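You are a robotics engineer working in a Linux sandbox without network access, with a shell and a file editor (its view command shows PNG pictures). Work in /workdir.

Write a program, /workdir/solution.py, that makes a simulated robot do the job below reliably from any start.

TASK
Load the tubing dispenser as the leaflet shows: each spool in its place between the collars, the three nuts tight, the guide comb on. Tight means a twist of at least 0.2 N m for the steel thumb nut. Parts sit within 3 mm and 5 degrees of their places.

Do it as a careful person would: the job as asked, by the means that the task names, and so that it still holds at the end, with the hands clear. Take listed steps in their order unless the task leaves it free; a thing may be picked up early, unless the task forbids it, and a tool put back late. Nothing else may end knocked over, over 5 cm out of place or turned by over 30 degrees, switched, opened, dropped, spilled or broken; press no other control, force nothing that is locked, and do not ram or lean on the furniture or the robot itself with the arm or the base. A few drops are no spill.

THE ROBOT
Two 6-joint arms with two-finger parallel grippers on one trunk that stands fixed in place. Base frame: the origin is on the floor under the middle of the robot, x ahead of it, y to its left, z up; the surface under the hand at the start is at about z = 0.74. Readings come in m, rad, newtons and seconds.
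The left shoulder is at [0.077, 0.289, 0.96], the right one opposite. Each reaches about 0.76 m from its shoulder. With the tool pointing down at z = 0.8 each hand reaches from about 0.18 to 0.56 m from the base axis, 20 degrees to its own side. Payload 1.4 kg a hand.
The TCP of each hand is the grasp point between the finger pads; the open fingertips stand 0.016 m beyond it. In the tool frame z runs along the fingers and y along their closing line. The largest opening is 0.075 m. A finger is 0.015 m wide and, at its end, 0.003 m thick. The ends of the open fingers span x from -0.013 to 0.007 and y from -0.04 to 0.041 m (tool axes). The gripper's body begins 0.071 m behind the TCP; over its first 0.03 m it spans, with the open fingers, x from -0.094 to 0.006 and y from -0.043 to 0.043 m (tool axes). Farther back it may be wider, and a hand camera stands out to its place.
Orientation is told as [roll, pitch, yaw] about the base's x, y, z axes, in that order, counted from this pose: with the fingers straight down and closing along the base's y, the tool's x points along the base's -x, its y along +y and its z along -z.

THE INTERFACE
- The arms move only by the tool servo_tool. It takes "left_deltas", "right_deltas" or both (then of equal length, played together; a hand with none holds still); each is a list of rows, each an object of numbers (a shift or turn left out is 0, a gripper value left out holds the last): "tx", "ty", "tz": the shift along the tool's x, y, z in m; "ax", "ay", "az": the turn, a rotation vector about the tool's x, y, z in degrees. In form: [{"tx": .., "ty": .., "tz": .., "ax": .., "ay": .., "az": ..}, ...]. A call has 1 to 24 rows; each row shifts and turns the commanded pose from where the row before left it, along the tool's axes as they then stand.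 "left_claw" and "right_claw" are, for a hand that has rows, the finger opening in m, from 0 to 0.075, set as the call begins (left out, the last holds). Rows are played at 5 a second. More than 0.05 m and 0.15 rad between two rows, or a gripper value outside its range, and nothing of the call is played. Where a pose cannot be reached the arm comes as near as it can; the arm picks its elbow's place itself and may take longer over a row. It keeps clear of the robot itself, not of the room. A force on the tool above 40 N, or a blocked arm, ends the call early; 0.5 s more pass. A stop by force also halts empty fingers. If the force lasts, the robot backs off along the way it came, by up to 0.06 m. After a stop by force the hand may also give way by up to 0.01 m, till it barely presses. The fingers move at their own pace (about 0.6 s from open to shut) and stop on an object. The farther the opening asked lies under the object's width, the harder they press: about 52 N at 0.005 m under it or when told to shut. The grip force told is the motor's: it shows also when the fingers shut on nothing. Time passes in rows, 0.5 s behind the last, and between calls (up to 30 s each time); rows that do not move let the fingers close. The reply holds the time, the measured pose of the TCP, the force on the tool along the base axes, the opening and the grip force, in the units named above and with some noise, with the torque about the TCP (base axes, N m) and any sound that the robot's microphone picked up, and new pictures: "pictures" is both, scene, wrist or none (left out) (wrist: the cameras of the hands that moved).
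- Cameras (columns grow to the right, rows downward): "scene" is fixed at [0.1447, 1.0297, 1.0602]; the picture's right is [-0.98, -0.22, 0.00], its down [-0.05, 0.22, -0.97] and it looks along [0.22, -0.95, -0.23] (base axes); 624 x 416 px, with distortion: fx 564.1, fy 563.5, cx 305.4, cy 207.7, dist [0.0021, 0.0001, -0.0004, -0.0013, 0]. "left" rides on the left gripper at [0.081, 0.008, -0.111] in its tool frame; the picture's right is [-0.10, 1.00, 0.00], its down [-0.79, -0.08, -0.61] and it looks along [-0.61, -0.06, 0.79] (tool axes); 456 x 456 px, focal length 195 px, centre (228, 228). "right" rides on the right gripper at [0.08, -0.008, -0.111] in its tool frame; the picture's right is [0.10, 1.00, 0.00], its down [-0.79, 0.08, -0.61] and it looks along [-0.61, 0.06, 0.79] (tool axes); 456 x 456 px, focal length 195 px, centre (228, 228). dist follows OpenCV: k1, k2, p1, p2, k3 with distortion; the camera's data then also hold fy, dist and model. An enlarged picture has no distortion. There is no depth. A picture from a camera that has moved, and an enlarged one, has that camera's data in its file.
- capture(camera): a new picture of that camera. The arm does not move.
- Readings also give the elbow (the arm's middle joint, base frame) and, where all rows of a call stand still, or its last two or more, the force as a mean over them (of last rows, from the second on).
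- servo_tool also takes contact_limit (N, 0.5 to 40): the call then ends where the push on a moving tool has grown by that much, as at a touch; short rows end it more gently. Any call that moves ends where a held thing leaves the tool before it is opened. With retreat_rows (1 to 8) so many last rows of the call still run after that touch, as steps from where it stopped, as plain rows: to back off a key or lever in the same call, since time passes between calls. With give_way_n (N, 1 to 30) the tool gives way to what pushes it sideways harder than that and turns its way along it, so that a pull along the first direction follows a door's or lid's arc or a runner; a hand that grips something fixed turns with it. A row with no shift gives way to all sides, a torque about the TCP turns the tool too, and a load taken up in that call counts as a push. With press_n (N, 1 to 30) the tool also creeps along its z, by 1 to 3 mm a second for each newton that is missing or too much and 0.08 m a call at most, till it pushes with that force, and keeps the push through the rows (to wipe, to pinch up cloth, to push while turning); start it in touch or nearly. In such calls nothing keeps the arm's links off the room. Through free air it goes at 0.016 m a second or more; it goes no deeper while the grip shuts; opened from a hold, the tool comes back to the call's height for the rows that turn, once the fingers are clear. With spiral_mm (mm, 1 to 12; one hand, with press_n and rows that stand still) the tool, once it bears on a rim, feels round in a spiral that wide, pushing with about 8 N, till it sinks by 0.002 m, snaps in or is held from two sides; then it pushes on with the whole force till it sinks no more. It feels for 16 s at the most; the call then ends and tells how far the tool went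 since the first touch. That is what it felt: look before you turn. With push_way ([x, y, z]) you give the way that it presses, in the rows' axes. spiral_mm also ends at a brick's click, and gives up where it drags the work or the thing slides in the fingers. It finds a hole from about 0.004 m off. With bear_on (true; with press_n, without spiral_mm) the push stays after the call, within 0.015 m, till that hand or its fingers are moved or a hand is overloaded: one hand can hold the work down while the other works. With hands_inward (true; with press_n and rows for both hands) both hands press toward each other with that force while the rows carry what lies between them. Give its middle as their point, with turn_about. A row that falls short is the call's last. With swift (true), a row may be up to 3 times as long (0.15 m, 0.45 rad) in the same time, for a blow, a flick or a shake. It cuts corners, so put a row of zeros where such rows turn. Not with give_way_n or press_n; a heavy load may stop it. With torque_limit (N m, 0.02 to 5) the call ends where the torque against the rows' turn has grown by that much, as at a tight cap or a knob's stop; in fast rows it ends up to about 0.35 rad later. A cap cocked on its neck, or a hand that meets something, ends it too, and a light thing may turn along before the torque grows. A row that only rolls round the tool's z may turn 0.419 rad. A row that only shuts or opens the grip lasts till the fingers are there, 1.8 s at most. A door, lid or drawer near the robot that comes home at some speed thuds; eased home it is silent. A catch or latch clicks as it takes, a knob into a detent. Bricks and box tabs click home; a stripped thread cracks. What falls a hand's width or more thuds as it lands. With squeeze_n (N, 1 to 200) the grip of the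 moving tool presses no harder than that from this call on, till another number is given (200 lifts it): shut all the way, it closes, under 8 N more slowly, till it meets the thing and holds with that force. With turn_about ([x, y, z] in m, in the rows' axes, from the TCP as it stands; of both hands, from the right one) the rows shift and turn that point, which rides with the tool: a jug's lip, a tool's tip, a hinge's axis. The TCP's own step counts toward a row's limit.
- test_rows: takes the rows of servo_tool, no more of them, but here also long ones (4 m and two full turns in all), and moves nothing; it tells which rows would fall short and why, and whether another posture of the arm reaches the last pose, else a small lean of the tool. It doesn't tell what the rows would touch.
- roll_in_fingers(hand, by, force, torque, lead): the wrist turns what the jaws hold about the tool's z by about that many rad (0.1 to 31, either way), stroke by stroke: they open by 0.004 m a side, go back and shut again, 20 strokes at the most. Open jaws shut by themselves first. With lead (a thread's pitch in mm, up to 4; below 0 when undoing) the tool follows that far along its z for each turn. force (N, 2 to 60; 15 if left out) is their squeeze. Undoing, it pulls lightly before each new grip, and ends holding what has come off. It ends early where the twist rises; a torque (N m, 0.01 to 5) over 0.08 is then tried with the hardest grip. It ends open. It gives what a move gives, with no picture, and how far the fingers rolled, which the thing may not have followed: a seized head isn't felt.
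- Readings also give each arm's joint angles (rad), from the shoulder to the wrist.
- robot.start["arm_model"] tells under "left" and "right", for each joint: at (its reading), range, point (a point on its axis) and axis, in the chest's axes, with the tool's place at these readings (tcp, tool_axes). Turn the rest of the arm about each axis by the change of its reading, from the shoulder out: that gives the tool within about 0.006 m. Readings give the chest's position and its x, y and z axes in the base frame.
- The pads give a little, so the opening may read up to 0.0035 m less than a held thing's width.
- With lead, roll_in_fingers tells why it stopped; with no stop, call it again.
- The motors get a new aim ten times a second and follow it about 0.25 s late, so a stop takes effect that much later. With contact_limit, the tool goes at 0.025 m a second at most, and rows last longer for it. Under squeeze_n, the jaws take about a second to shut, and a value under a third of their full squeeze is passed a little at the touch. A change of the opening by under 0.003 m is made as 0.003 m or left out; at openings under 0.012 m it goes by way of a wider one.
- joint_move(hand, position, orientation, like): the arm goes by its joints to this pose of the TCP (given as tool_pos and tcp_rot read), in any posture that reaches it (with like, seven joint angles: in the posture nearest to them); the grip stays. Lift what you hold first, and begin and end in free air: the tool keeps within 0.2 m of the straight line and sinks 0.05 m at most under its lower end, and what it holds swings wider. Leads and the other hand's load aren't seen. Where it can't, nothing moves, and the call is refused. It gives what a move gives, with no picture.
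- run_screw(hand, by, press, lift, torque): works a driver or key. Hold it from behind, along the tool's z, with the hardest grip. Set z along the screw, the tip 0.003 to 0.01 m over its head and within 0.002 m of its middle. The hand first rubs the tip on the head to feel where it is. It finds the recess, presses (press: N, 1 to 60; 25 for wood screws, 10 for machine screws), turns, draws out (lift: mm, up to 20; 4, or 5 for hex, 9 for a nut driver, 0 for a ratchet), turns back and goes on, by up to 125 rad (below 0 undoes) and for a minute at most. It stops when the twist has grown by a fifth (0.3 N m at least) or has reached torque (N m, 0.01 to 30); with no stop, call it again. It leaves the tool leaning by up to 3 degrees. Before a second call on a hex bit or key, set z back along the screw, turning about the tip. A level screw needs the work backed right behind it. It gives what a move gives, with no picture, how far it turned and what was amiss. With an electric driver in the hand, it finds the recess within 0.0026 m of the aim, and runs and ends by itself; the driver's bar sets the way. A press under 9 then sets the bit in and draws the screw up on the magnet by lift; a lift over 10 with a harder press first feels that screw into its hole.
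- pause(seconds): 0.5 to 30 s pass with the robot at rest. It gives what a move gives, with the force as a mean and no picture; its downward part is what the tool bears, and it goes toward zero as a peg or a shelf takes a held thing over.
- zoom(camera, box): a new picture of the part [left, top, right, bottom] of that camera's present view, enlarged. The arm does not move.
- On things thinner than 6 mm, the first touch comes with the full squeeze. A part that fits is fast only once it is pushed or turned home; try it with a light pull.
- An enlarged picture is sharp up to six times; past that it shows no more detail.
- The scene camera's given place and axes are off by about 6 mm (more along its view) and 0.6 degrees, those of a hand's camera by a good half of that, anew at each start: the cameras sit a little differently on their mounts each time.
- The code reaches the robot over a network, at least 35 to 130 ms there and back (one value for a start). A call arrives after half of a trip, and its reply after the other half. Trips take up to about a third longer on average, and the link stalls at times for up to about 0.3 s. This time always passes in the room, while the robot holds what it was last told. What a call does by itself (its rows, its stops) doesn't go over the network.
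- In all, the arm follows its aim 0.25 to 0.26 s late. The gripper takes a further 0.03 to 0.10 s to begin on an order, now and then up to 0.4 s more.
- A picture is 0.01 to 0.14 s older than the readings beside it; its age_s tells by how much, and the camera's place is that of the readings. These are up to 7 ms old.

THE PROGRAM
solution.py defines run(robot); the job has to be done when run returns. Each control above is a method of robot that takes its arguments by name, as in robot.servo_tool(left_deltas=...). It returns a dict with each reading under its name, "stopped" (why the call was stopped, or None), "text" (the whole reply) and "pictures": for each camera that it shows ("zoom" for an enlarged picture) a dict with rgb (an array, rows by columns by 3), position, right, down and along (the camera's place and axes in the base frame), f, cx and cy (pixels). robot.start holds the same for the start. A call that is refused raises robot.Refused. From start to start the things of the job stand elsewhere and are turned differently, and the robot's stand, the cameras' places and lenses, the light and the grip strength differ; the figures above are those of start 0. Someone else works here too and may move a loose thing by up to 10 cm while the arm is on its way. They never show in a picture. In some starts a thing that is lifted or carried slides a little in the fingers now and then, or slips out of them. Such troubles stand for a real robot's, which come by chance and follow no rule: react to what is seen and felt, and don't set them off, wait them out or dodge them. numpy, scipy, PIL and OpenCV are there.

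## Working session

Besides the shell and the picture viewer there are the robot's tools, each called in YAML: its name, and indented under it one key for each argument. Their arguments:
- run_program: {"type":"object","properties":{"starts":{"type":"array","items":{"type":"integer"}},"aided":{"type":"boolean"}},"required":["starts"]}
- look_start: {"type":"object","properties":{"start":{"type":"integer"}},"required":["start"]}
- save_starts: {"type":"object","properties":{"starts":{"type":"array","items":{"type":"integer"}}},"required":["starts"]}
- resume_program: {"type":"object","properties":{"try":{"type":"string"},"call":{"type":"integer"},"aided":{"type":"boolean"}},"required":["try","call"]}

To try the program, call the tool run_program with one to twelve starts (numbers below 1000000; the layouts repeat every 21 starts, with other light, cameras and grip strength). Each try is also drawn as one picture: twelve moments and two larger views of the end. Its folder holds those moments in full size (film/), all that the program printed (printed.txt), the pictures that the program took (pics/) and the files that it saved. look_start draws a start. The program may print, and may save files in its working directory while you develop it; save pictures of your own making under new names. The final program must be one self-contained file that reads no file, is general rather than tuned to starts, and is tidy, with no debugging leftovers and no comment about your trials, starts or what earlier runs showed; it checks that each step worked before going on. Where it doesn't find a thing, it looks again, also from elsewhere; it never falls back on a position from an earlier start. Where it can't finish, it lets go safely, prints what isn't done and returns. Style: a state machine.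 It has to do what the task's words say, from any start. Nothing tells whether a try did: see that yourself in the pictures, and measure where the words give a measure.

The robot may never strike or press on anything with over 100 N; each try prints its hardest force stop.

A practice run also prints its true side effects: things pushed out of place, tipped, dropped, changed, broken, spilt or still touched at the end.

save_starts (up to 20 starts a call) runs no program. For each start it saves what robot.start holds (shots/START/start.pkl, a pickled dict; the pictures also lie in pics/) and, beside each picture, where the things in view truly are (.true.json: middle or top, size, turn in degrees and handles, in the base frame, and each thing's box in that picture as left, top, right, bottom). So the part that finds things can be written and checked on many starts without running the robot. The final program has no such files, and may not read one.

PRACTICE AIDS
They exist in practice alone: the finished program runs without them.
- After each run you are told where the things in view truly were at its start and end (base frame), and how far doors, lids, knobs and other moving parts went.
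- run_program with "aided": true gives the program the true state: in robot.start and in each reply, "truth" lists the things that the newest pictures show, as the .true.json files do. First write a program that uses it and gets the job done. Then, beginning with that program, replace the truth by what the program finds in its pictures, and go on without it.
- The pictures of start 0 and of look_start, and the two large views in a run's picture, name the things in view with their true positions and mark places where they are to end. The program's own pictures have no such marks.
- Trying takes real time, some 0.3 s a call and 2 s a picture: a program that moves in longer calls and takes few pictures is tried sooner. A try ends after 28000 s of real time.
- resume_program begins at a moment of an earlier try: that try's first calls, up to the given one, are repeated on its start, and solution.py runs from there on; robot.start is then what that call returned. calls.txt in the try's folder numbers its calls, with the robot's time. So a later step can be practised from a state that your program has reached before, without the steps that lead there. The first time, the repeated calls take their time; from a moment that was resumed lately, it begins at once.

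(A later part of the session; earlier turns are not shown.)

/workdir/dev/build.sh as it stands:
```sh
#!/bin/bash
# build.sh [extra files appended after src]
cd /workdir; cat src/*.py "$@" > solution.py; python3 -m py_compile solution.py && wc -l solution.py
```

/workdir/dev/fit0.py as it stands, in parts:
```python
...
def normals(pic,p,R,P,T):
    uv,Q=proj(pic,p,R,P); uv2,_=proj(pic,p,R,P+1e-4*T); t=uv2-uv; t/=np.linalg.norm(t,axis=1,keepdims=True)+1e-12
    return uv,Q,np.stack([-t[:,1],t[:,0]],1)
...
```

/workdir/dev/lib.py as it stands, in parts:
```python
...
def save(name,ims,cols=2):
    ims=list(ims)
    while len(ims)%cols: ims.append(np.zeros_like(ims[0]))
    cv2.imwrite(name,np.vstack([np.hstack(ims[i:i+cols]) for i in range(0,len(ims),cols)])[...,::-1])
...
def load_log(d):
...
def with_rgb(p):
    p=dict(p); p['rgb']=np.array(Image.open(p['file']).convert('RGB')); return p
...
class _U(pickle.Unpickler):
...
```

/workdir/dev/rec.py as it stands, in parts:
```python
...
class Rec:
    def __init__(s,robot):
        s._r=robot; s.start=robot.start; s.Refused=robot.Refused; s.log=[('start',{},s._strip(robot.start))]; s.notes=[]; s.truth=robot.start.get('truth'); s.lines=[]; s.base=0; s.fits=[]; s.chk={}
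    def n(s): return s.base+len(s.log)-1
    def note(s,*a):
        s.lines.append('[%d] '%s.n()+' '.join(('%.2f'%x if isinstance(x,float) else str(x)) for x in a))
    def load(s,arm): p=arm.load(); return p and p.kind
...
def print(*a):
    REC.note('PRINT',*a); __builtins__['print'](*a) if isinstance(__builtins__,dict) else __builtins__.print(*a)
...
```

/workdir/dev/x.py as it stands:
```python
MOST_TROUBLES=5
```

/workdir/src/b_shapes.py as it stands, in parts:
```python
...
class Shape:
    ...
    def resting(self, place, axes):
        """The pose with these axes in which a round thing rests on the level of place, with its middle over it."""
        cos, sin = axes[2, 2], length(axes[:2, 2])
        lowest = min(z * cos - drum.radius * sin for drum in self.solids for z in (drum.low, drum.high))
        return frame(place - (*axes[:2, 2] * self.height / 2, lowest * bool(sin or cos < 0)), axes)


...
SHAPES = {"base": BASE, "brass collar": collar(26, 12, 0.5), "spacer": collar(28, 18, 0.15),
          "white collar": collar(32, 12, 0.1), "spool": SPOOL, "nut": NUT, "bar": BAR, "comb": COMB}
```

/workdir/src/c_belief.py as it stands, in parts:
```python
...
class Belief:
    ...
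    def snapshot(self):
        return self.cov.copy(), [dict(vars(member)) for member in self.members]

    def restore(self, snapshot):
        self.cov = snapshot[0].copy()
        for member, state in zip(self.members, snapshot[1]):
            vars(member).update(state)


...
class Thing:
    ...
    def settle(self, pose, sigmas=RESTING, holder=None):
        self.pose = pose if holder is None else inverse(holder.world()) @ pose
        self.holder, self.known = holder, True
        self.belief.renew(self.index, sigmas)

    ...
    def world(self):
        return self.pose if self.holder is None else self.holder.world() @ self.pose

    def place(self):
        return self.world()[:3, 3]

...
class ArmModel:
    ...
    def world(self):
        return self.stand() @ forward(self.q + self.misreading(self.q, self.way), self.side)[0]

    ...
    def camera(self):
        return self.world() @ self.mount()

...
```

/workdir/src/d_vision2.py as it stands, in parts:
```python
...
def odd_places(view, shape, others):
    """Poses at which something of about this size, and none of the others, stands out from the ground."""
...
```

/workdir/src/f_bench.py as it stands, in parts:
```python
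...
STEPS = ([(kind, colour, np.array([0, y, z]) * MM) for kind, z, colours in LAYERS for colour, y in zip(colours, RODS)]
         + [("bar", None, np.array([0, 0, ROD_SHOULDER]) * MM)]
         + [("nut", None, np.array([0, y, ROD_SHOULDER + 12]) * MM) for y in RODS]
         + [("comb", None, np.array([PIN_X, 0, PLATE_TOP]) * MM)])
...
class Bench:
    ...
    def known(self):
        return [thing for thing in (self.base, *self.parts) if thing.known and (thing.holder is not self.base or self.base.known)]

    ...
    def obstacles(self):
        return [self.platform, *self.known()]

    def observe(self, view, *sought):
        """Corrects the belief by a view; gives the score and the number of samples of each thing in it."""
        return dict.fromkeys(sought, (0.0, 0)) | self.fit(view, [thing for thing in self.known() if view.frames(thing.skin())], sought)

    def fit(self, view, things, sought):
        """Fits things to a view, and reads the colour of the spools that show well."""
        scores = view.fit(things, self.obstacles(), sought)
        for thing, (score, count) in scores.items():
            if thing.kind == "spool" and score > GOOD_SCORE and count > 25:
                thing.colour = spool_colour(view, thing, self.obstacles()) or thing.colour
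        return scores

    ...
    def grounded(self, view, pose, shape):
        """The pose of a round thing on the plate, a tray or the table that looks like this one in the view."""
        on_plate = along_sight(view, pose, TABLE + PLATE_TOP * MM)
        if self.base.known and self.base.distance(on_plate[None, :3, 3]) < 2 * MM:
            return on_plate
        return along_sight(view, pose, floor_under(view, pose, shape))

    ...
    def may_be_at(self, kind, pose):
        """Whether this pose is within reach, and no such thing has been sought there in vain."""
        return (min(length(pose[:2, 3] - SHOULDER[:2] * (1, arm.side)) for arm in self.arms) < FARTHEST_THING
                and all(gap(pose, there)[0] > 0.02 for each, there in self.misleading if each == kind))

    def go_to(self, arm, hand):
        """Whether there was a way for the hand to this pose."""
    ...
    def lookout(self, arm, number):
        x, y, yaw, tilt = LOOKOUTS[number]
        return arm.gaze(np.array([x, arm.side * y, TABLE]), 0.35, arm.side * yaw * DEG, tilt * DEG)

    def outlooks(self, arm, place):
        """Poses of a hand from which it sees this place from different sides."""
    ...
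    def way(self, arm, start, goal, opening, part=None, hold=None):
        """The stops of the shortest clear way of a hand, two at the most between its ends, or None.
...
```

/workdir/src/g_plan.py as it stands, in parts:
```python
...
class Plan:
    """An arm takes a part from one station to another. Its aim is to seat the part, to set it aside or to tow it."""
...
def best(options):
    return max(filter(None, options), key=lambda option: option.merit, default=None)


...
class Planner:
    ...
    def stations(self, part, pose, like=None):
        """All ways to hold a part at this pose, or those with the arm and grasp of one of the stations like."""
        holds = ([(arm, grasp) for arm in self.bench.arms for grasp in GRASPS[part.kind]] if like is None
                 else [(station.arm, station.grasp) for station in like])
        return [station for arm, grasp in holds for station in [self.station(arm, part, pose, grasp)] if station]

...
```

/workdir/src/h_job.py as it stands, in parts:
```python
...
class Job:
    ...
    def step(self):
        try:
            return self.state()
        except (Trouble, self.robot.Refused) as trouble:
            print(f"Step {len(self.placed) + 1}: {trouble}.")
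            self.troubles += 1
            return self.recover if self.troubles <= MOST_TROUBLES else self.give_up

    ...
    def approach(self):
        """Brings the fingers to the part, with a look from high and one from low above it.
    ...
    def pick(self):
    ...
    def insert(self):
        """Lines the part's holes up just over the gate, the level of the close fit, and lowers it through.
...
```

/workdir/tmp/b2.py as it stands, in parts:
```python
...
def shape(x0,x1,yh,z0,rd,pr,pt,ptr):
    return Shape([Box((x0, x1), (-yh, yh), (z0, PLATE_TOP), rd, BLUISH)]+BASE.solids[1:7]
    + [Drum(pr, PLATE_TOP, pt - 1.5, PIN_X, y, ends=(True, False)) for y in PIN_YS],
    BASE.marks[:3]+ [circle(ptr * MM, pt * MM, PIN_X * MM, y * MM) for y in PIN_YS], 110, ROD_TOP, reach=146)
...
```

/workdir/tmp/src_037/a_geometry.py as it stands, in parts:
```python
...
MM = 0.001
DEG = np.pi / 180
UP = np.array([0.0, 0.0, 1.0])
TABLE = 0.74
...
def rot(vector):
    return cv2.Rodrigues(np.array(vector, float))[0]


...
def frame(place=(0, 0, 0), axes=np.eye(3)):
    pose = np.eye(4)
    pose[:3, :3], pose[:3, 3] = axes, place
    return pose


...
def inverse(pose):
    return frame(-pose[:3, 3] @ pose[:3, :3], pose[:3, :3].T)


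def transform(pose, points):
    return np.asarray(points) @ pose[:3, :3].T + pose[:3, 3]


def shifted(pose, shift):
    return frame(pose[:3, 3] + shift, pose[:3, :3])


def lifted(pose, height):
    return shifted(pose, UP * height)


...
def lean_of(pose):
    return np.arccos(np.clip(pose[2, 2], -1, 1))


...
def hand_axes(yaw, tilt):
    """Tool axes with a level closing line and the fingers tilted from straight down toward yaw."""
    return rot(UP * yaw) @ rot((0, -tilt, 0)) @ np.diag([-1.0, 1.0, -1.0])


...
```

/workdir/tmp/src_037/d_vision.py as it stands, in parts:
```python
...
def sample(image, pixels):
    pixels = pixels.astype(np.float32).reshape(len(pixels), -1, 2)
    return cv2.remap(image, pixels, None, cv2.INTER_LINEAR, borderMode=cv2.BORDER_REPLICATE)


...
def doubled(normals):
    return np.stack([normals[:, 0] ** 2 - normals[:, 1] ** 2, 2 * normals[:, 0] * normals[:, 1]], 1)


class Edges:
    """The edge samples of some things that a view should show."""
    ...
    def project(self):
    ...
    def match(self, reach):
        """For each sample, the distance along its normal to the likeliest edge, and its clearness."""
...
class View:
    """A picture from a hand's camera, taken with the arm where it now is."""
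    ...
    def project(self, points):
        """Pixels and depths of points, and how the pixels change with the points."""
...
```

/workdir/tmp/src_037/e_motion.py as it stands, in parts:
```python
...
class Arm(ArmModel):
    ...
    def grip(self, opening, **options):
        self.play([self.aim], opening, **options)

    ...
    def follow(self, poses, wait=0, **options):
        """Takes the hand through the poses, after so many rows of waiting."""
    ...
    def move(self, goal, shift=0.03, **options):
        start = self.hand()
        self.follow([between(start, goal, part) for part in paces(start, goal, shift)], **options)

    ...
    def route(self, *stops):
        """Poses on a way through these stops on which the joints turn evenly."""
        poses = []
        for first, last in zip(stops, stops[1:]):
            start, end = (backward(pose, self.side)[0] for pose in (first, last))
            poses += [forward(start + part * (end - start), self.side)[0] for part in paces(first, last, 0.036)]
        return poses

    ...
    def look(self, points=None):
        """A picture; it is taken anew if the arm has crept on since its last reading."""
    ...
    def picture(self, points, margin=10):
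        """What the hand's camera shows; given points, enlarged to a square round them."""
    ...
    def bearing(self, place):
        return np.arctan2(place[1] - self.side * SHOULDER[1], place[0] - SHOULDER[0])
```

View /workdir/tmp/a.png

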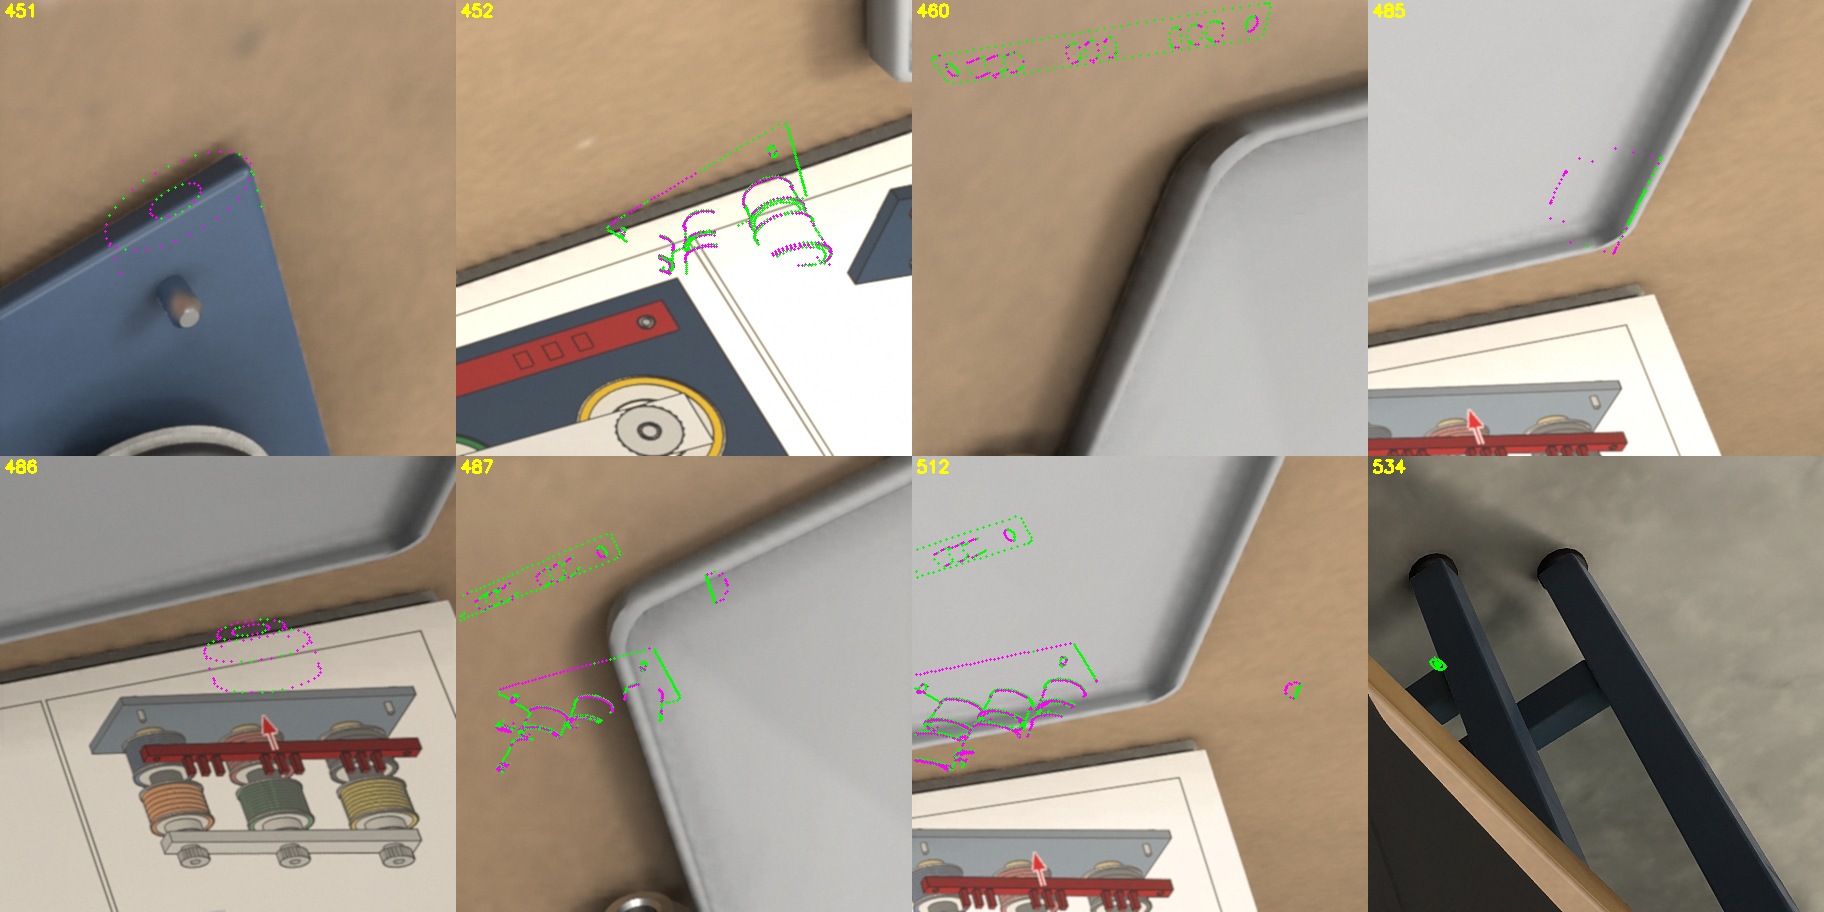

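```bash
cd /workdir && cat > dev/x_drop.py <<'E'
def HOOK(job):
    B=job.bench; P=job.planner; rng=np.random.default_rng(int(abs(REC.start['left_tool_pos'][0])*1e5))
    while job.state.__name__!='choose': job.state=job.step()
    data=[]
    order=[16,17,18,0,1,6,7,12,13,3,4]
    def shoot(arm,hand,kind):
        if not B.go_to(arm,hand): return
        view=arm.look(); k=REC.n(); B.observe(view,*B.known()[:1])
        others=[o for o in B.obstacles() if o is not B.base]; shape=SHAPES[kind]
        ps=[B.grounded(view,p,shape) for p in odd_places(view,shape,others)]
        ps=[p for p in ps if B.may_be_at(kind,p)][:5]; zs=[]
        for p in ps: arm.look(transform(p,2.4*shape.skin)); zs.append((REC.n(),p))
        data.append((k,arm.name,kind,zs,_dump(job)))
    for i in order:
        kind=STEPS[i][0]; parts=[p for p in B.known() if p.kind==kind]
        opts=[(s,p) for p in parts for s in [best(P.stations(p,p.world()))] if s]
        if not opts: continue
        src,part=max(opts,key=lambda o:o[0].merit)
        job.placed=[None]*i; job.candidates=lambda:[part]; job.plan=Plan(part,src,src,'aside'); arm=src.arm
        old=STEPS[i]; STEPS[i]=(old[0],part.colour,old[2])
        try:
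            job.approach(); job.pick()
            p=np.array([rng.uniform(0.3,0.45),B.base.place()[1]+rng.uniform(-0.1,0.1),TABLE+0.2]); 
            goal=frame(p,hand_axes(arm.bearing(p),25*DEG))
            stops=B.way(arm,arm.hand(),goal,arm.opening,part,inverse(part.world())@arm.hand())
            if stops is None: stops=[arm.hand(),lifted(arm.hand(),0.1)]
            r=arm.route(*stops); k=max(2,int(len(r)*rng.uniform(0.25,0.6)))
            arm.follow(r[:k]); at=part.place(); part.settle(part.world()); part.known=False
            arm.follow(r[k:k+4],opening=min(arm.opening+0.02,0.075))
            REC.note('DROPPED',kind,at*1000)
            for hand in B.outlooks(arm,np.array([*at[:2],TABLE]))[:1]: shoot(arm,hand,kind)
        except Trouble as t:
            print(kind,t); part.known=False; part.holder=None; arm.grip(0.06); arm.move(lifted(arm.hand(),0.05))
        STEPS[i]=old; del job.candidates; job.placed=[]; job.plan=None
        if i in (18,13,4):
            for a in B.arms:
                for n in (0,1,3,5): shoot(a,B.lookout(a,n),kind)
    _pk.dump(data,open('drops.pkl','wb'))
    job.state=None
_dump0=_dump
def _dump(job):
    c=job.__dict__.pop('candidates',None); r=_dump0(job)
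    if c: job.candidates=c
    return r
E
dev/build.sh dev/rec.py dev/x.py dev/x_drop.py
```

```text
2180 solution.py
```

run_program:
  starts: [2,7,11,16]
  aided: true

```text
start 2: the program crashed; ended at 337 s after 397 calls; force stops 0; side effects: none; picture: runs/039_start2/film.png
truly, at the start (base frame, m): brass foot collar middle [0.401, -0.223, 0.75], turned -101.0 degrees; brass foot collar middle [0.389, -0.284, 0.75], turned -101.0 degrees; brass foot collar middle [0.378, -0.345, 0.75], turned -101.0 degrees; black tubing spool middle [0.528, 0.359, 0.762], turned -16.0 degrees; red tubing spool middle [0.446, 0.266, 0.762], turned -176.0 degrees; blue tubing spool middle [0.616, 0.365, 0.762], turned 24.0 degrees; black spacer middle [0.462, -0.235, 0.753], turned -101.0 degrees; yellow tubing spool middle [0.622, 0.277, 0.762], turned -96.0 degrees; green tubing spool middle [0.44, 0.353, 0.762], turned -56.0 degrees; orange tubing spool middle [0.534, 0.271, 0.762], turned -136.0 degrees; white brake collar middle [0.523, -0.246, 0.75], turned -101.0 degrees; white brake collar middle [0.511, -0.307, 0.75], turned -101.0 degrees; white brake collar middle [0.5, -0.368, 0.75], turned -101.0 degrees; top bar middle [0.676, -0.074, 0.746], turned 89.0 degrees; tube guide comb middle [0.424, 0.042, 0.755], turned -81.0 degrees; steel thumb nut middle [0.584, -0.258, 0.751], turned -101.0 degrees
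truly, at the end (base frame, m): brass foot collar middle [0.439, -0.136, 0.746], turned -90.0 degrees; brass foot collar middle [0.412, -0.254, 0.75], turned -96.0 degrees; brass foot collar middle [0.378, -0.345, 0.75], turned -101.0 degrees; black tubing spool middle [0.528, 0.357, 0.762], turned -12.0 degrees; red tubing spool middle [0.446, 0.266, 0.762], turned -176.0 degrees; blue tubing spool middle [0.497, 0.175, 0.764], turned -1.0 degrees; black spacer middle [0.477, -0.158, 0.749], turned -91.0 degrees; black spacer middle [0.46, -0.085, 0.753], turned -102.0 degrees; black spacer middle [0.438, -0.359, 0.753], turned -102.0 degrees; yellow tubing spool middle [0.622, 0.277, 0.762], turned -96.0 degrees; green tubing spool middle [0.44, 0.353, 0.762], turned -56.0 degrees; orange tubing spool middle [0.534, 0.271, 0.762], turned -136.0 degrees; white brake collar middle [0.523, -0.246, 0.75], turned -101.0 degrees; white brake collar middle [0.439, -0.33, 0.75], turned -162.0 degrees; white brake collar middle [0.517, -0.279, 0.75], turned 21.0 degrees; top bar middle [0.676, -0.074, 0.746], turned 89.0 degrees
white collar the fingers did not get the white collar
Traceback (most recent call last):
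  File "solution.py", line 2134, in run
    _pk.dump((REC.log,REC.notes),open('log.pkl','wb')); _pk.dump((REC.base,REC.fits),open('fits.pkl','wb')); _pk.dump(REC.chk,open('chk.pkl','wb')); open('notes.txt','w').write('\n'.join(REC.lines)+'\n')
    ~~~~~~~~^^^^^^^^^^^^^^^^^^^^^^^^^^^^^^^^^^^^^^^^^^
AttributeError: Can't get local object 'Rec.__getattr__.<locals>.g'

start 7: the program crashed; ended at 323 s after 394 calls; force stops 0; side effects: none; picture: runs/039_start7/film.png
truly, at the start (base frame, m): brass foot collar middle [0.377, -0.26, 0.75], turned -89.0 degrees; brass foot collar middle [0.379, -0.322, 0.75], turned -89.0 degrees; brass foot collar middle [0.38, -0.383, 0.75], turned -89.0 degrees; black tubing spool middle [0.369, 0.319, 0.762], turned -18.0 degrees; red tubing spool middle [0.284, 0.228, 0.762], turned -178.0 degrees; blue tubing spool middle [0.457, 0.322, 0.762], turned 22.0 degrees; black spacer middle [0.439, -0.258, 0.753], turned -89.0 degrees; black spacer middle [0.441, -0.32, 0.753], turned -89.0 degrees; black spacer middle [0.442, -0.382, 0.753], turned -89.0 degrees; yellow tubing spool middle [0.46, 0.234, 0.762], turned -98.0 degrees; green tubing spool middle [0.281, 0.316, 0.762], turned -58.0 degrees; orange tubing spool middle [0.372, 0.231, 0.762], turned -138.0 degrees; white brake collar middle [0.501, -0.257, 0.75], turned -89.0 degrees; white brake collar middle [0.503, -0.319, 0.75], turned -89.0 degrees; white brake collar middle [0.504, -0.381, 0.75], turned -89.0 degrees; top bar middle [0.274, -0.056, 0.746], turned -99.0 degrees
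truly, at the end (base frame, m): brass foot collar middle [0.415, -0.181, 0.746], turned -77.0 degrees; brass foot collar middle [0.379, -0.321, 0.75], turned -89.0 degrees; brass foot collar middle [0.383, -0.322, 0.761], turned -80.0 degrees; black tubing spool middle [0.376, 0.315, 0.762], turned -19.0 degrees; red tubing spool middle [0.284, 0.228, 0.762], turned -178.0 degrees; blue tubing spool middle [0.457, 0.322, 0.762], turned 22.0 degrees; black spacer middle [0.446, -0.234, 0.753], turned -85.0 degrees; black spacer middle [0.441, -0.32, 0.753], turned -89.0 degrees; black spacer middle [0.354, -0.175, 0.754], turned 65.0 degrees; yellow tubing spool middle [0.501, 0.156, 0.764], turned -103.0 degrees; green tubing spool middle [0.281, 0.316, 0.762], turned -58.0 degrees; orange tubing spool middle [0.372, 0.231, 0.762], turned -138.0 degrees; white brake collar middle [0.494, -0.198, 0.752], turned -82.0 degrees; white brake collar middle [0.414, -0.224, 0.754], turned -66.0 degrees; white brake collar middle [0.504, -0.381, 0.75], turned -89.0 degrees; top bar middle [0.274, -0.056, 0.746], turned -99.0 degrees
Traceback (most recent call last):
  File "solution.py", line 2134, in run
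    _pk.dump((REC.log,REC.notes),open('log.pkl','wb')); _pk.dump((REC.base,REC.fits),open('fits.pkl','wb')); _pk.dump(REC.chk,open('chk.pkl','wb')); open('notes.txt','w').write('\n'.join(REC.lines)+'\n')
    ~~~~~~~~^^^^^^^^^^^^^^^^^^^^^^^^^^^^^^^^^^^^^^^^^^
AttributeError: Can't get local object 'Rec.__getattr__.<locals>.g'

start 11: the program crashed; ended at 326 s after 397 calls; force stops 0; side effects: none; picture: runs/039_start11/film.png
truly, at the start (base frame, m): brass foot collar middle [0.437, -0.207, 0.75], turned -96.0 degrees; brass foot collar middle [0.431, -0.269, 0.75], turned -96.0 degrees; brass foot collar middle [0.425, -0.33, 0.75], turned -96.0 degrees; black tubing spool middle [0.541, 0.392, 0.762], turned -15.0 degrees; red tubing spool middle [0.46, 0.297, 0.762], turned -175.0 degrees; blue tubing spool middle [0.628, 0.399, 0.762], turned 25.0 degrees; black spacer middle [0.499, -0.213, 0.753], turned -96.0 degrees; black spacer middle [0.493, -0.275, 0.753], turned -96.0 degrees; black spacer middle [0.487, -0.337, 0.753], turned -96.0 degrees; yellow tubing spool middle [0.636, 0.311, 0.762], turned -95.0 degrees; green tubing spool middle [0.453, 0.385, 0.762], turned -55.0 degrees; orange tubing spool middle [0.548, 0.304, 0.762], turned -135.0 degrees; white brake collar middle [0.561, -0.219, 0.75], turned -96.0 degrees; white brake collar middle [0.555, -0.281, 0.75], turned -96.0 degrees; white brake collar middle [0.548, -0.343, 0.75], turned -96.0 degrees; top bar middle [0.425, -0.023, 0.746], turned -80.0 degrees
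truly, at the end (base frame, m): brass foot collar middle [0.42, -0.037, 0.758], turned -76.0 degrees; brass foot collar middle [0.415, -0.148, 0.752], turned -4.0 degrees; brass foot collar middle [0.428, -0.329, 0.75], turned -96.0 degrees; black tubing spool middle [0.531, 0.188, 0.758], turned -36.0 degrees; red tubing spool middle [0.46, 0.297, 0.762], turned -175.0 degrees; blue tubing spool middle [0.628, 0.399, 0.762], turned 25.0 degrees; black spacer middle [0.492, -0.044, 0.761], turned -120.0 degrees; black spacer middle [0.452, -0.016, 0.753], turned -166.0 degrees; black spacer middle [0.49, -0.335, 0.753], turned -96.0 degrees; yellow tubing spool middle [0.636, 0.311, 0.762], turned -95.0 degrees; green tubing spool middle [0.469, 0.309, 0.798], turned -65.0 degrees; orange tubing spool middle [0.548, 0.304, 0.762], turned -135.0 degrees; white brake collar middle [0.567, -0.226, 0.75], turned -104.0 degrees; white brake collar middle [0.558, -0.28, 0.75], turned -96.0 degrees; white brake collar middle [0.521, -0.179, 0.754], turned -72.0 degrees; top bar middle [0.424, -0.023, 0.746], turned -80.0 degrees
white collar the right hand does not get to its goal
Traceback (most recent call last):
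  File "solution.py", line 2134, in run
    _pk.dump((REC.log,REC.notes),open('log.pkl','wb')); _pk.dump((REC.base,REC.fits),open('fits.pkl','wb')); _pk.dump(REC.chk,open('chk.pkl','wb')); open('notes.txt','w').write('\n'.join(REC.lines)+'\n')
    ~~~~~~~~^^^^^^^^^^^^^^^^^^^^^^^^^^^^^^^^^^^^^^^^^^
AttributeError: Can't get local object 'Rec.__getattr__.<locals>.g'

start 16: the program crashed; ended at 311 s after 396 calls; force stops 0; side effects: none; picture: runs/039_start16/film.png
truly, at the start (base frame, m): brass foot collar middle [0.437, -0.273, 0.75], turned -64.0 degrees; brass foot collar middle [0.464, -0.329, 0.75], turned -64.0 degrees; brass foot collar middle [0.491, -0.384, 0.75], turned -64.0 degrees; black tubing spool middle [0.577, 0.39, 0.762], turned -13.0 degrees; red tubing spool middle [0.5, 0.292, 0.762], turned -173.0 degrees; blue tubing spool middle [0.664, 0.4, 0.762], turned 27.0 degrees; black spacer middle [0.492, -0.246, 0.753], turned -64.0 degrees; black spacer middle [0.52, -0.301, 0.753], turned -64.0 degrees; black spacer middle [0.547, -0.357, 0.753], turned -64.0 degrees; yellow tubing spool middle [0.675, 0.313, 0.762], turned -93.0 degrees; green tubing spool middle [0.49, 0.38, 0.762], turned -53.0 degrees; orange tubing spool middle [0.587, 0.303, 0.762], turned -133.0 degrees; white brake collar middle [0.548, -0.219, 0.75], turned -64.0 degrees; white brake collar middle [0.575, -0.274, 0.75], turned -64.0 degrees; white brake collar middle [0.602, -0.33, 0.75], turned -64.0 degrees; top bar middle [0.47, 0.024, 0.746], turned -96.0 degrees
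truly, at the end (base frame, m): brass foot collar middle [0.457, -0.225, 0.753], turned -54.0 degrees; brass foot collar middle [0.49, -0.157, 0.746], turned -42.0 degrees; brass foot collar middle [0.491, -0.385, 0.75], turned -64.0 degrees; black tubing spool middle [0.558, 0.186, 0.758], turned -27.0 degrees; red tubing spool middle [0.5, 0.292, 0.762], turned -173.0 degrees; blue tubing spool middle [0.664, 0.4, 0.762], turned 27.0 degrees; black spacer middle [0.462, -0.109, 0.749], turned -45.0 degrees; black spacer middle [0.52, -0.302, 0.753], turned -64.0 degrees; black spacer middle [0.458, -0.07, 0.761], turned -28.0 degrees; yellow tubing spool middle [0.675, 0.313, 0.762], turned -93.0 degrees; green tubing spool middle [0.489, 0.37, 0.762], turned -54.0 degrees; orange tubing spool middle [0.587, 0.303, 0.762], turned -133.0 degrees; white brake collar middle [0.516, -0.162, 0.752], turned -62.0 degrees; white brake collar middle [0.506, -0.126, 0.746], turned -38.0 degrees; white brake collar middle [0.602, -0.331, 0.75], turned -64.0 degrees; top bar middle [0.47, 0.024, 0.746], turned -96.0 degrees
Traceback (most recent call last):
  File "solution.py", line 2134, in run
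    _pk.dump((REC.log,REC.notes),open('log.pkl','wb')); _pk.dump((REC.base,REC.fits),open('fits.pkl','wb')); _pk.dump(REC.chk,open('chk.pkl','wb')); open('notes.txt','w').write('\n'.join(REC.lines)+'\n')
    ~~~~~~~~^^^^^^^^^^^^^^^^^^^^^^^^^^^^^^^^^^^^^^^^^^
AttributeError: Can't get local object 'Rec.__getattr__.<locals>.g'
```

```bash
cd /workdir && sed -i 's/s.chk={}$/s.chk={}; s.state=""/' dev/rec.py && cat > tmp/fixlog.py <<'E'
import pickle,sys
for s in (2,7,11,16):
    d='/workdir/runs/039_start%d/'%s
    u=pickle._Unpickler(open(d+'log.pkl','rb'))
    try: u.load(); continue
    except Exception as e: print(type(e))
    cands=[x for st in u.metastack+[u.stack] for x in st if isinstance(x,list)]
    log=cands[0]
    if not log: log=[x for x in (u.metastack+[u.stack])[1] if isinstance(x,tuple)]
    print(len(log)); pickle.dump((log,[]),open(d+'log.pkl','wb'))
E
python3 tmp/fixlog.py; cat > tmp/q7.py <<'E'
import sys; sys.path.insert(0,'/workdir/dev')
from lib import *
ims=[]
for s in (2,7,11,16):
    d='/workdir/runs/039_start%d'%s; log,_=load_log(d); D=pickle.load(open(d+'/drops.pkl','rb'))
    for k,arm,kind,zs,_ in D[-8:]:
        if arm=='right' and k in (D[-8][0],D[-6][0]): ims.append(with_rgb(log[k][2]['pictures'][arm])['rgb'][:300])
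    print([ (t['name'],t) for t in log[D[-1][0]][2]['truth']][0])
save('/workdir/tmp/a.png',ims,4)
E
python3 tmp/q7.py
```

```text
<class 'EOFError'>
383
<class 'EOFError'>
388
<class 'EOFError'>
383
<class 'EOFError'>
387Traceback (most recent call last):
  File "/workdir/tmp/q7.py", line 8, in <module>
    print([ (t['name'],t) for t in log[D[-1][0]][2]['truth']][0])
                                   ~~~^^^^^^^^^^
IndexError: list index out of range
```

View /workdir/tmp/a.png

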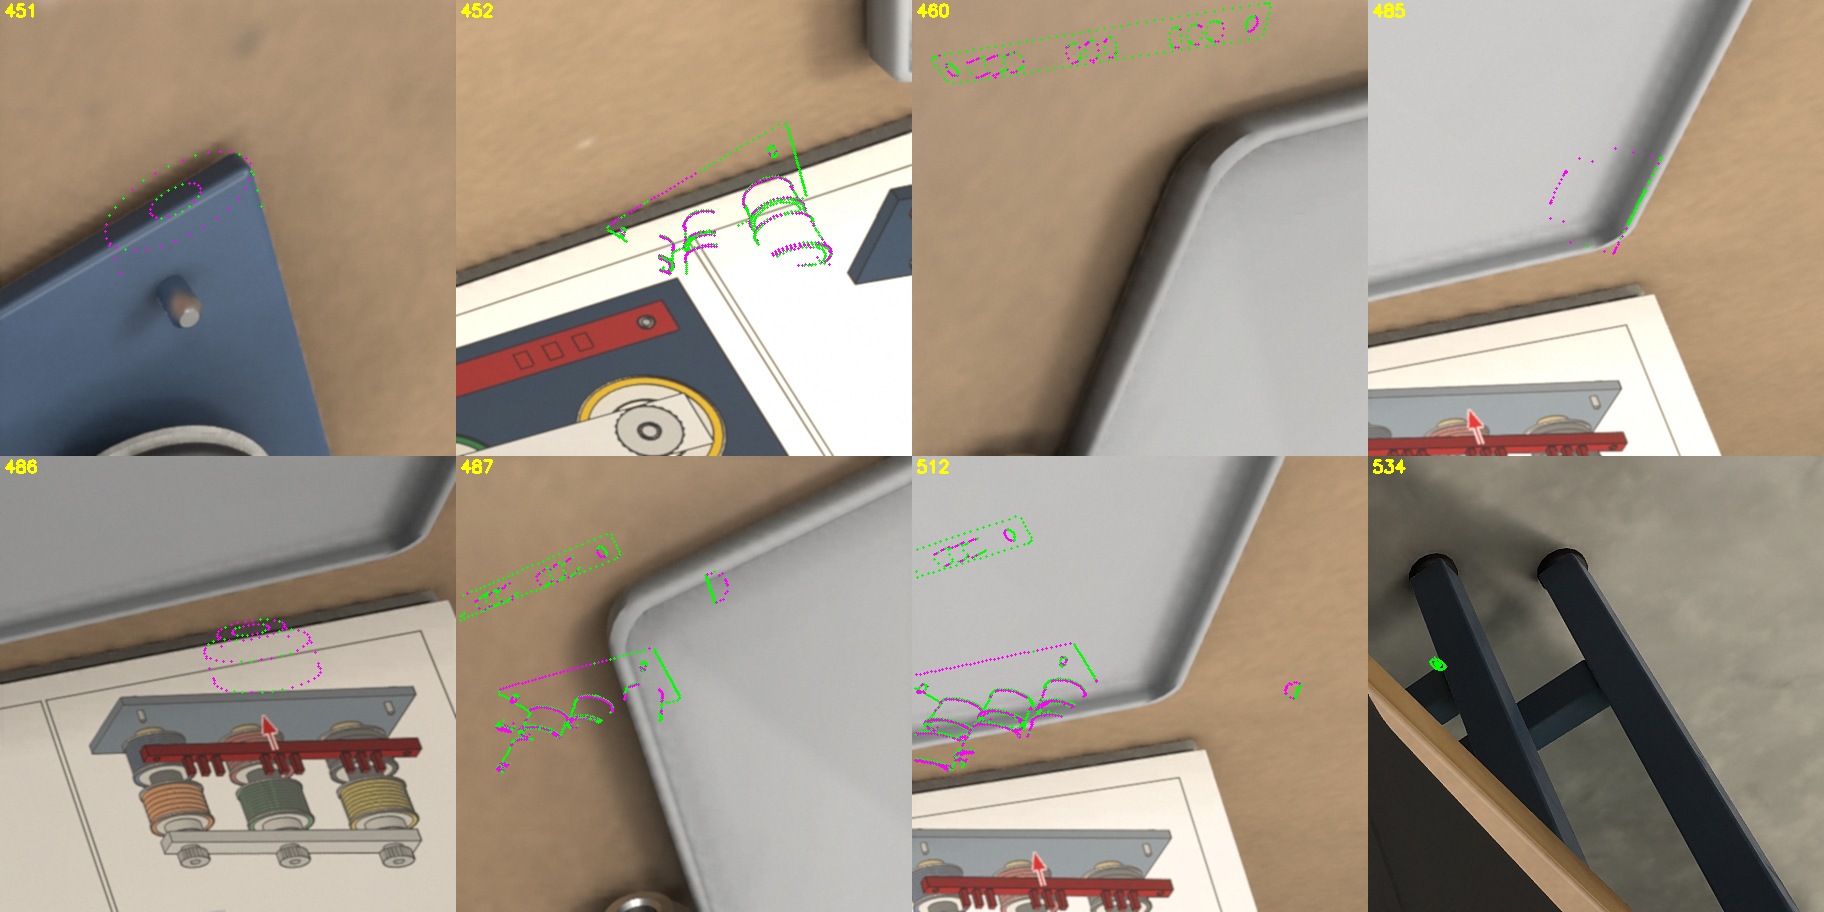

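```bash
cd /workdir && cat > tmp/q7.py <<'E'
import sys; sys.path.insert(0,'/workdir/dev')
from lib import *
ims=[]
for s in (2,7,11,16):
    d='/workdir/runs/039_start%d'%s; log,_=load_log(d); D=pickle.load(open(d+'/drops.pkl','rb'))
    for k,arm,kind,zs,_ in D[-8:]:
        if arm=='right' and k in (D[-8][0],D[-7][0]): ims.append(with_rgb(log[k][2]['pictures'][arm])['rgb'][:300])
print(log[D[-8][0]][2]['truth'][0])
save('/workdir/tmp/a.png',ims,4)
E
python3 tmp/q7.py
```

```text
{'name': 'brass foot collar', 'centre': [0.457, -0.225, 0.753], 'size': [0.026, 0.026, 0.012], 'yaw': -54.0, 'tilt': 19, 'foot_top_z': [0.743, 0.764]}
```

View /workdir/tmp/a.png

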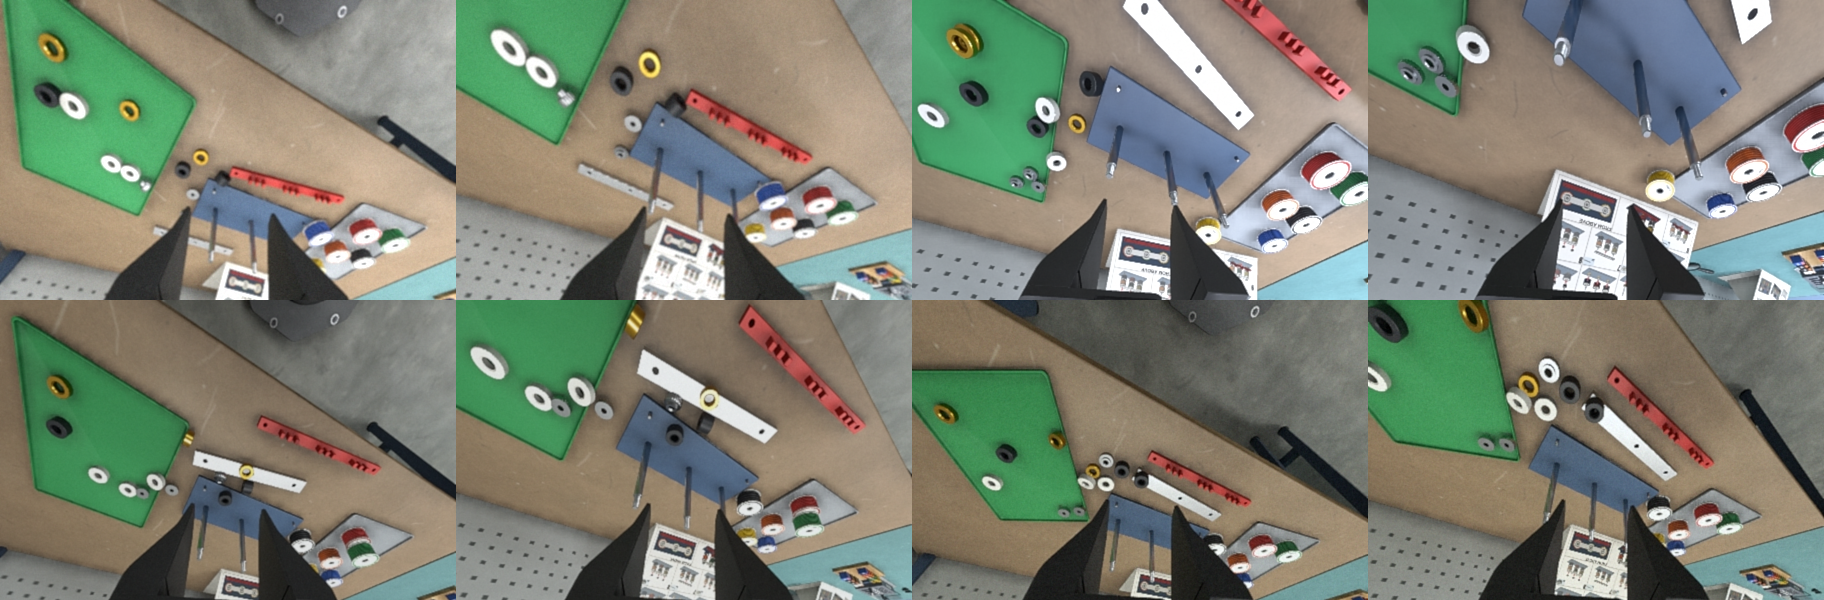

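```bash
cd /workdir && cat > tmp/q8.py <<'E'
import sys; sys.path.insert(0,'/workdir/dev')
from lib import *
for s in (2,7,11,16):
    d='/workdir/runs/039_start%d'%s; log,_=load_log(d); D=pickle.load(open(d+'/drops.pkl','rb'))
    t0=log[0][2]['truth']; seen={}
    for r in log:
        if isinstance(r[2],dict):
            for t in r[2].get('truth') or []:
                if t.get('tilt') or t['foot_top_z'][0]>0.747:
                    if r[0]=='capture' and t['foot_top_z'][0]<0.79: seen[(t['name'],round(t['centre'][0],2),round(t['centre'][1],2),t.get('tilt'),t['foot_top_z'][0])]=1
    print(s,*seen,sep='\n   ')
E
python3 tmp/q8.py
```

```text
2
   ('steel thumb nut', 0.59, -0.12, 180, 0.74)
   ('black spacer', 0.46, -0.09, 90, 0.735)
   ('white brake collar', 0.51, -0.29, 145, 0.74)
   ('white brake collar', 0.52, -0.28, 180, 0.744)
   ('blue tubing spool', 0.5, 0.17, 14, 0.74)
7
   ('brass foot collar', 0.38, -0.32, 2, 0.755)
   ('black spacer', 0.35, -0.17, 152, 0.737)
   ('white brake collar', 0.49, -0.2, 26, 0.739)
   ('white brake collar', 0.41, -0.22, 17, 0.742)
   ('yellow tubing spool', 0.5, 0.16, 14, 0.738)
11
   ('brass foot collar', 0.42, -0.04, 3, 0.751)
   ('brass foot collar', 0.41, -0.15, 90, 0.735)
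   ('black spacer', 0.48, -0.05, 3, 0.751)
   ('black spacer', 0.49, -0.04, 0, 0.752)
   ('black spacer', 0.45, -0.02, 90, 0.735)
   ('white brake collar', 0.52, -0.18, 17, 0.742)
   ('green tubing spool', 0.47, 0.31, 0, 0.78)
16
   ('brass foot collar', 0.46, -0.23, 19, 0.743)
   ('black spacer', 0.46, -0.07, 0, 0.752)
   ('white brake collar', 0.52, -0.16, 27, 0.737)
   ('white brake collar', 0.52, -0.16, 24, 0.737)
   ('black tubing spool', 0.56, 0.19, 180, 0.74)
```

```bash
cd /workdir && cat > tmp/lie.py <<'E'
import sys; sys.path.insert(0,'/workdir/dev')
import lib
from lib import *
class Q:
    def note(s,*a): pass
lib.REC=Q()
def balance(edges):
    """Weights (samples x 4) that average over the edges of each of four directions, by their length in the picture."""
    tangents = np.einsum("nij,nj->ni", edges.slopes, edges.rows[:, 3:6] @ edges.things[0].world()[:3, :3].T)
    weights = np.linalg.norm(tangents, axis=1) * edges.depths / edges.view.f
    ways = np.cos(2 * (np.arctan2(*edges.normals.T)[:, None] - np.arange(4) * np.pi / 4)).clip(0) ** 2 * weights[:, None]
    return ways / (ways.sum(0) + 2)
def lies(view, thing, place, others, keep=3):
    sight = view.arm.camera()[:3, 3] - place
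    ticks = np.linspace(-1, 1, 25) * thing.shape.reach
    shifts = np.array([(x, y, 0) + sight * z / sight[2] for x in ticks for y in ticks for z in np.array([0, 0.5, 1]) * max(thing.shape.height,0.024)])
    field = cv2.GaussianBlur(view.field, (0, 0), 0.045 * thing.shape.reach * view.f / view.project(place[None])[1][0])
    rated=[]
    for lean in np.array([0, 14, 28, 48, 90] + [152, 166, 180] * (thing.kind == "nut")) * DEG:
        for heading in np.linspace(0, 2 * np.pi, int(26 * np.sin(lean)) + 1, endpoint=False):
            thing.pose = thing.shape.resting(place, rot(UP * heading) @ rot((0, lean, 0)))
            edges = Edges(view, [thing], others)
            if len(edges.rows) > 20:
                found = sample(field, edges.pixels + (shifts @ edges.slopes.reshape(-1,3).T).reshape(len(shifts),-1,2))
                rates = np.einsum("gni,ni->gn", found, doubled(edges.normals)) @ balance(edges)
                merits = rates.mean(1) + rates.min(1)
                rated.append((merits.max(), shifted(thing.pose, shifts[merits.argmax()])))
    return sorted(rated, key=lambda each: -each[0])[:keep]
def scores(view,thing,others):
    edges = Edges(view, [thing], others)
    if len(edges.rows)<10: return 0,0,0,0
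    misses, clearness = edges.match(1.5)
    hits = np.sqrt(clearness) * (np.abs(misses) < 1.3*np.hypot(0.5, 0.2 * MM * view.f / edges.depths))
    r=hits@balance(edges)
    f=np.einsum("ni,ni->n",sample(cv2.GaussianBlur(view.field,(0,0),0.8),edges.pixels)[:,0],doubled(edges.normals))@balance(edges)
    return r.mean(),r.min(),f.mean(),f.min()
SIG=np.array([4*MM,4*MM,6*MM,6*DEG,6*DEG,6*DEG])
def trial(job,arm,close,kind,place):
    B=job.bench; thing=next(p for p in B.parts if p.kind==kind and not p.known); out=[]
    snap=B.belief.snapshot()
    for m,pose in lies(close,thing,place,B.obstacles()):
        B.belief.restore(snap); thing.settle(pose,SIG); s,c=close.fit([thing],B.obstacles(),[thing])[thing]
        out.append((m,s,c,*scores(close,thing,B.obstacles()),thing.world().copy(),Edges(close,[thing],B.obstacles()).pixels))
    B.belief.restore(snap); thing.known=False
    return out
if __name__=='__main__':
  R=[]
  for s in map(int,sys.argv[1:]):
    d='/workdir/runs/039_start%d'%s; log,_=load_log(d); D=pickle.load(open(d+'/drops.pkl','rb'))
    for k,name,kind,zs,blob in D:
        job=lib._U(io.BytesIO(zlib.decompress(blob))).load(); arm=[a for a in job.bench.arms if a.name==name][0]
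        if not any(p.kind==kind and not p.known for p in job.bench.parts): continue
        for c,p in zs:
            if c>=len(log): continue
            close=View(arm,with_rgb(log[c][2]['pictures']['zoom'])); t=time.time()
            out=trial(job,arm,close,kind,p[:3,3])
            R.append((s,c,kind,p[:3,3],out,log[c][2].get('truth'),log[c][2]['pictures']['zoom']['file'],time.time()-t))
    pickle.dump(R,open('/workdir/tmp/lie_%s.pkl'%sys.argv[1],'wb'))
E
export OMP_NUM_THREADS=1 OPENBLAS_NUM_THREADS=1; (time python3 tmp/lie.py 2 7) > tmp/l1.txt 2>&1 & (time python3 tmp/lie.py 11 16) > tmp/l2.txt 2>&1; wait; cat tmp/l1.txt tmp/l2.txt
```

```text
real	5m54.784s
user	5m48.610s
sys	0m1.023s

real	5m49.603s
user	5m42.542s
sys	0m0.944s
```

```bash
cd /workdir && cat > tmp/lie2.py <<'E'
import sys; sys.path.insert(0,'/workdir/dev')
from lib import *
R=pickle.load(open('tmp/lie_2.pkl','rb'))+pickle.load(open('tmp/lie_11.pkl','rb'))
kinds=sys.argv[1].split(','); first=int(sys.argv[2]); n=int(sys.argv[3])
rows=[]
for s,c,kind,p,out,truth,file,t in R:
    if not out or kind.split()[0] not in kinds: continue
    o=max(out,key=lambda o:o[3]+o[4]); rows.append((o[3]+o[4],s,c,kind,o,truth,file))
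rows.sort(key=lambda r:-r[0]); ims=[]
print(len(rows),np.mean([r[-1] for r in R]))
for sc,s,c,kind,o,truth,file in rows[first:first+n]:
    im=np.array(Image.open(file).convert('RGB')); px=o[-1]; mid=px.mean(0); h=max(np.ptp(px,axis=0).max()*0.8,50); k=90/h
    M=np.array([[k,0,90-k*mid[0]],[0,k,90-k*mid[1]]]); im=cv2.warpAffine(im,M,(180,180),flags=cv2.INTER_AREA)
    for u,v in px@M[:,:2].T+M[:,2]: im[int(np.clip(v+.5,0,179)),int(np.clip(u+.5,0,179))]=(255,0,255)
    cv2.putText(im,'%s %d/%d'%(kind[:5],s,c),(2,12),0,0.42,(0,255,255),1)
    cv2.putText(im,'%.2f %.2f|%.2f %.2f'%o[3:7],(2,160),0,0.42,(0,255,255),1)
    cv2.putText(im,'s%.2f l%.0f z%.0f'%(o[1],lean_of(o[7])/DEG,(transform(o[7],UP*SHAPES[kind].height/2)[2]-TABLE)*1000),(2,175),0,0.42,(0,255,255),1); ims.append(im)
save('/workdir/tmp/a.png',ims,10)
E
python3 tmp/lie2.py nut 0 70
```

```text
213 1.0503295909357435
```

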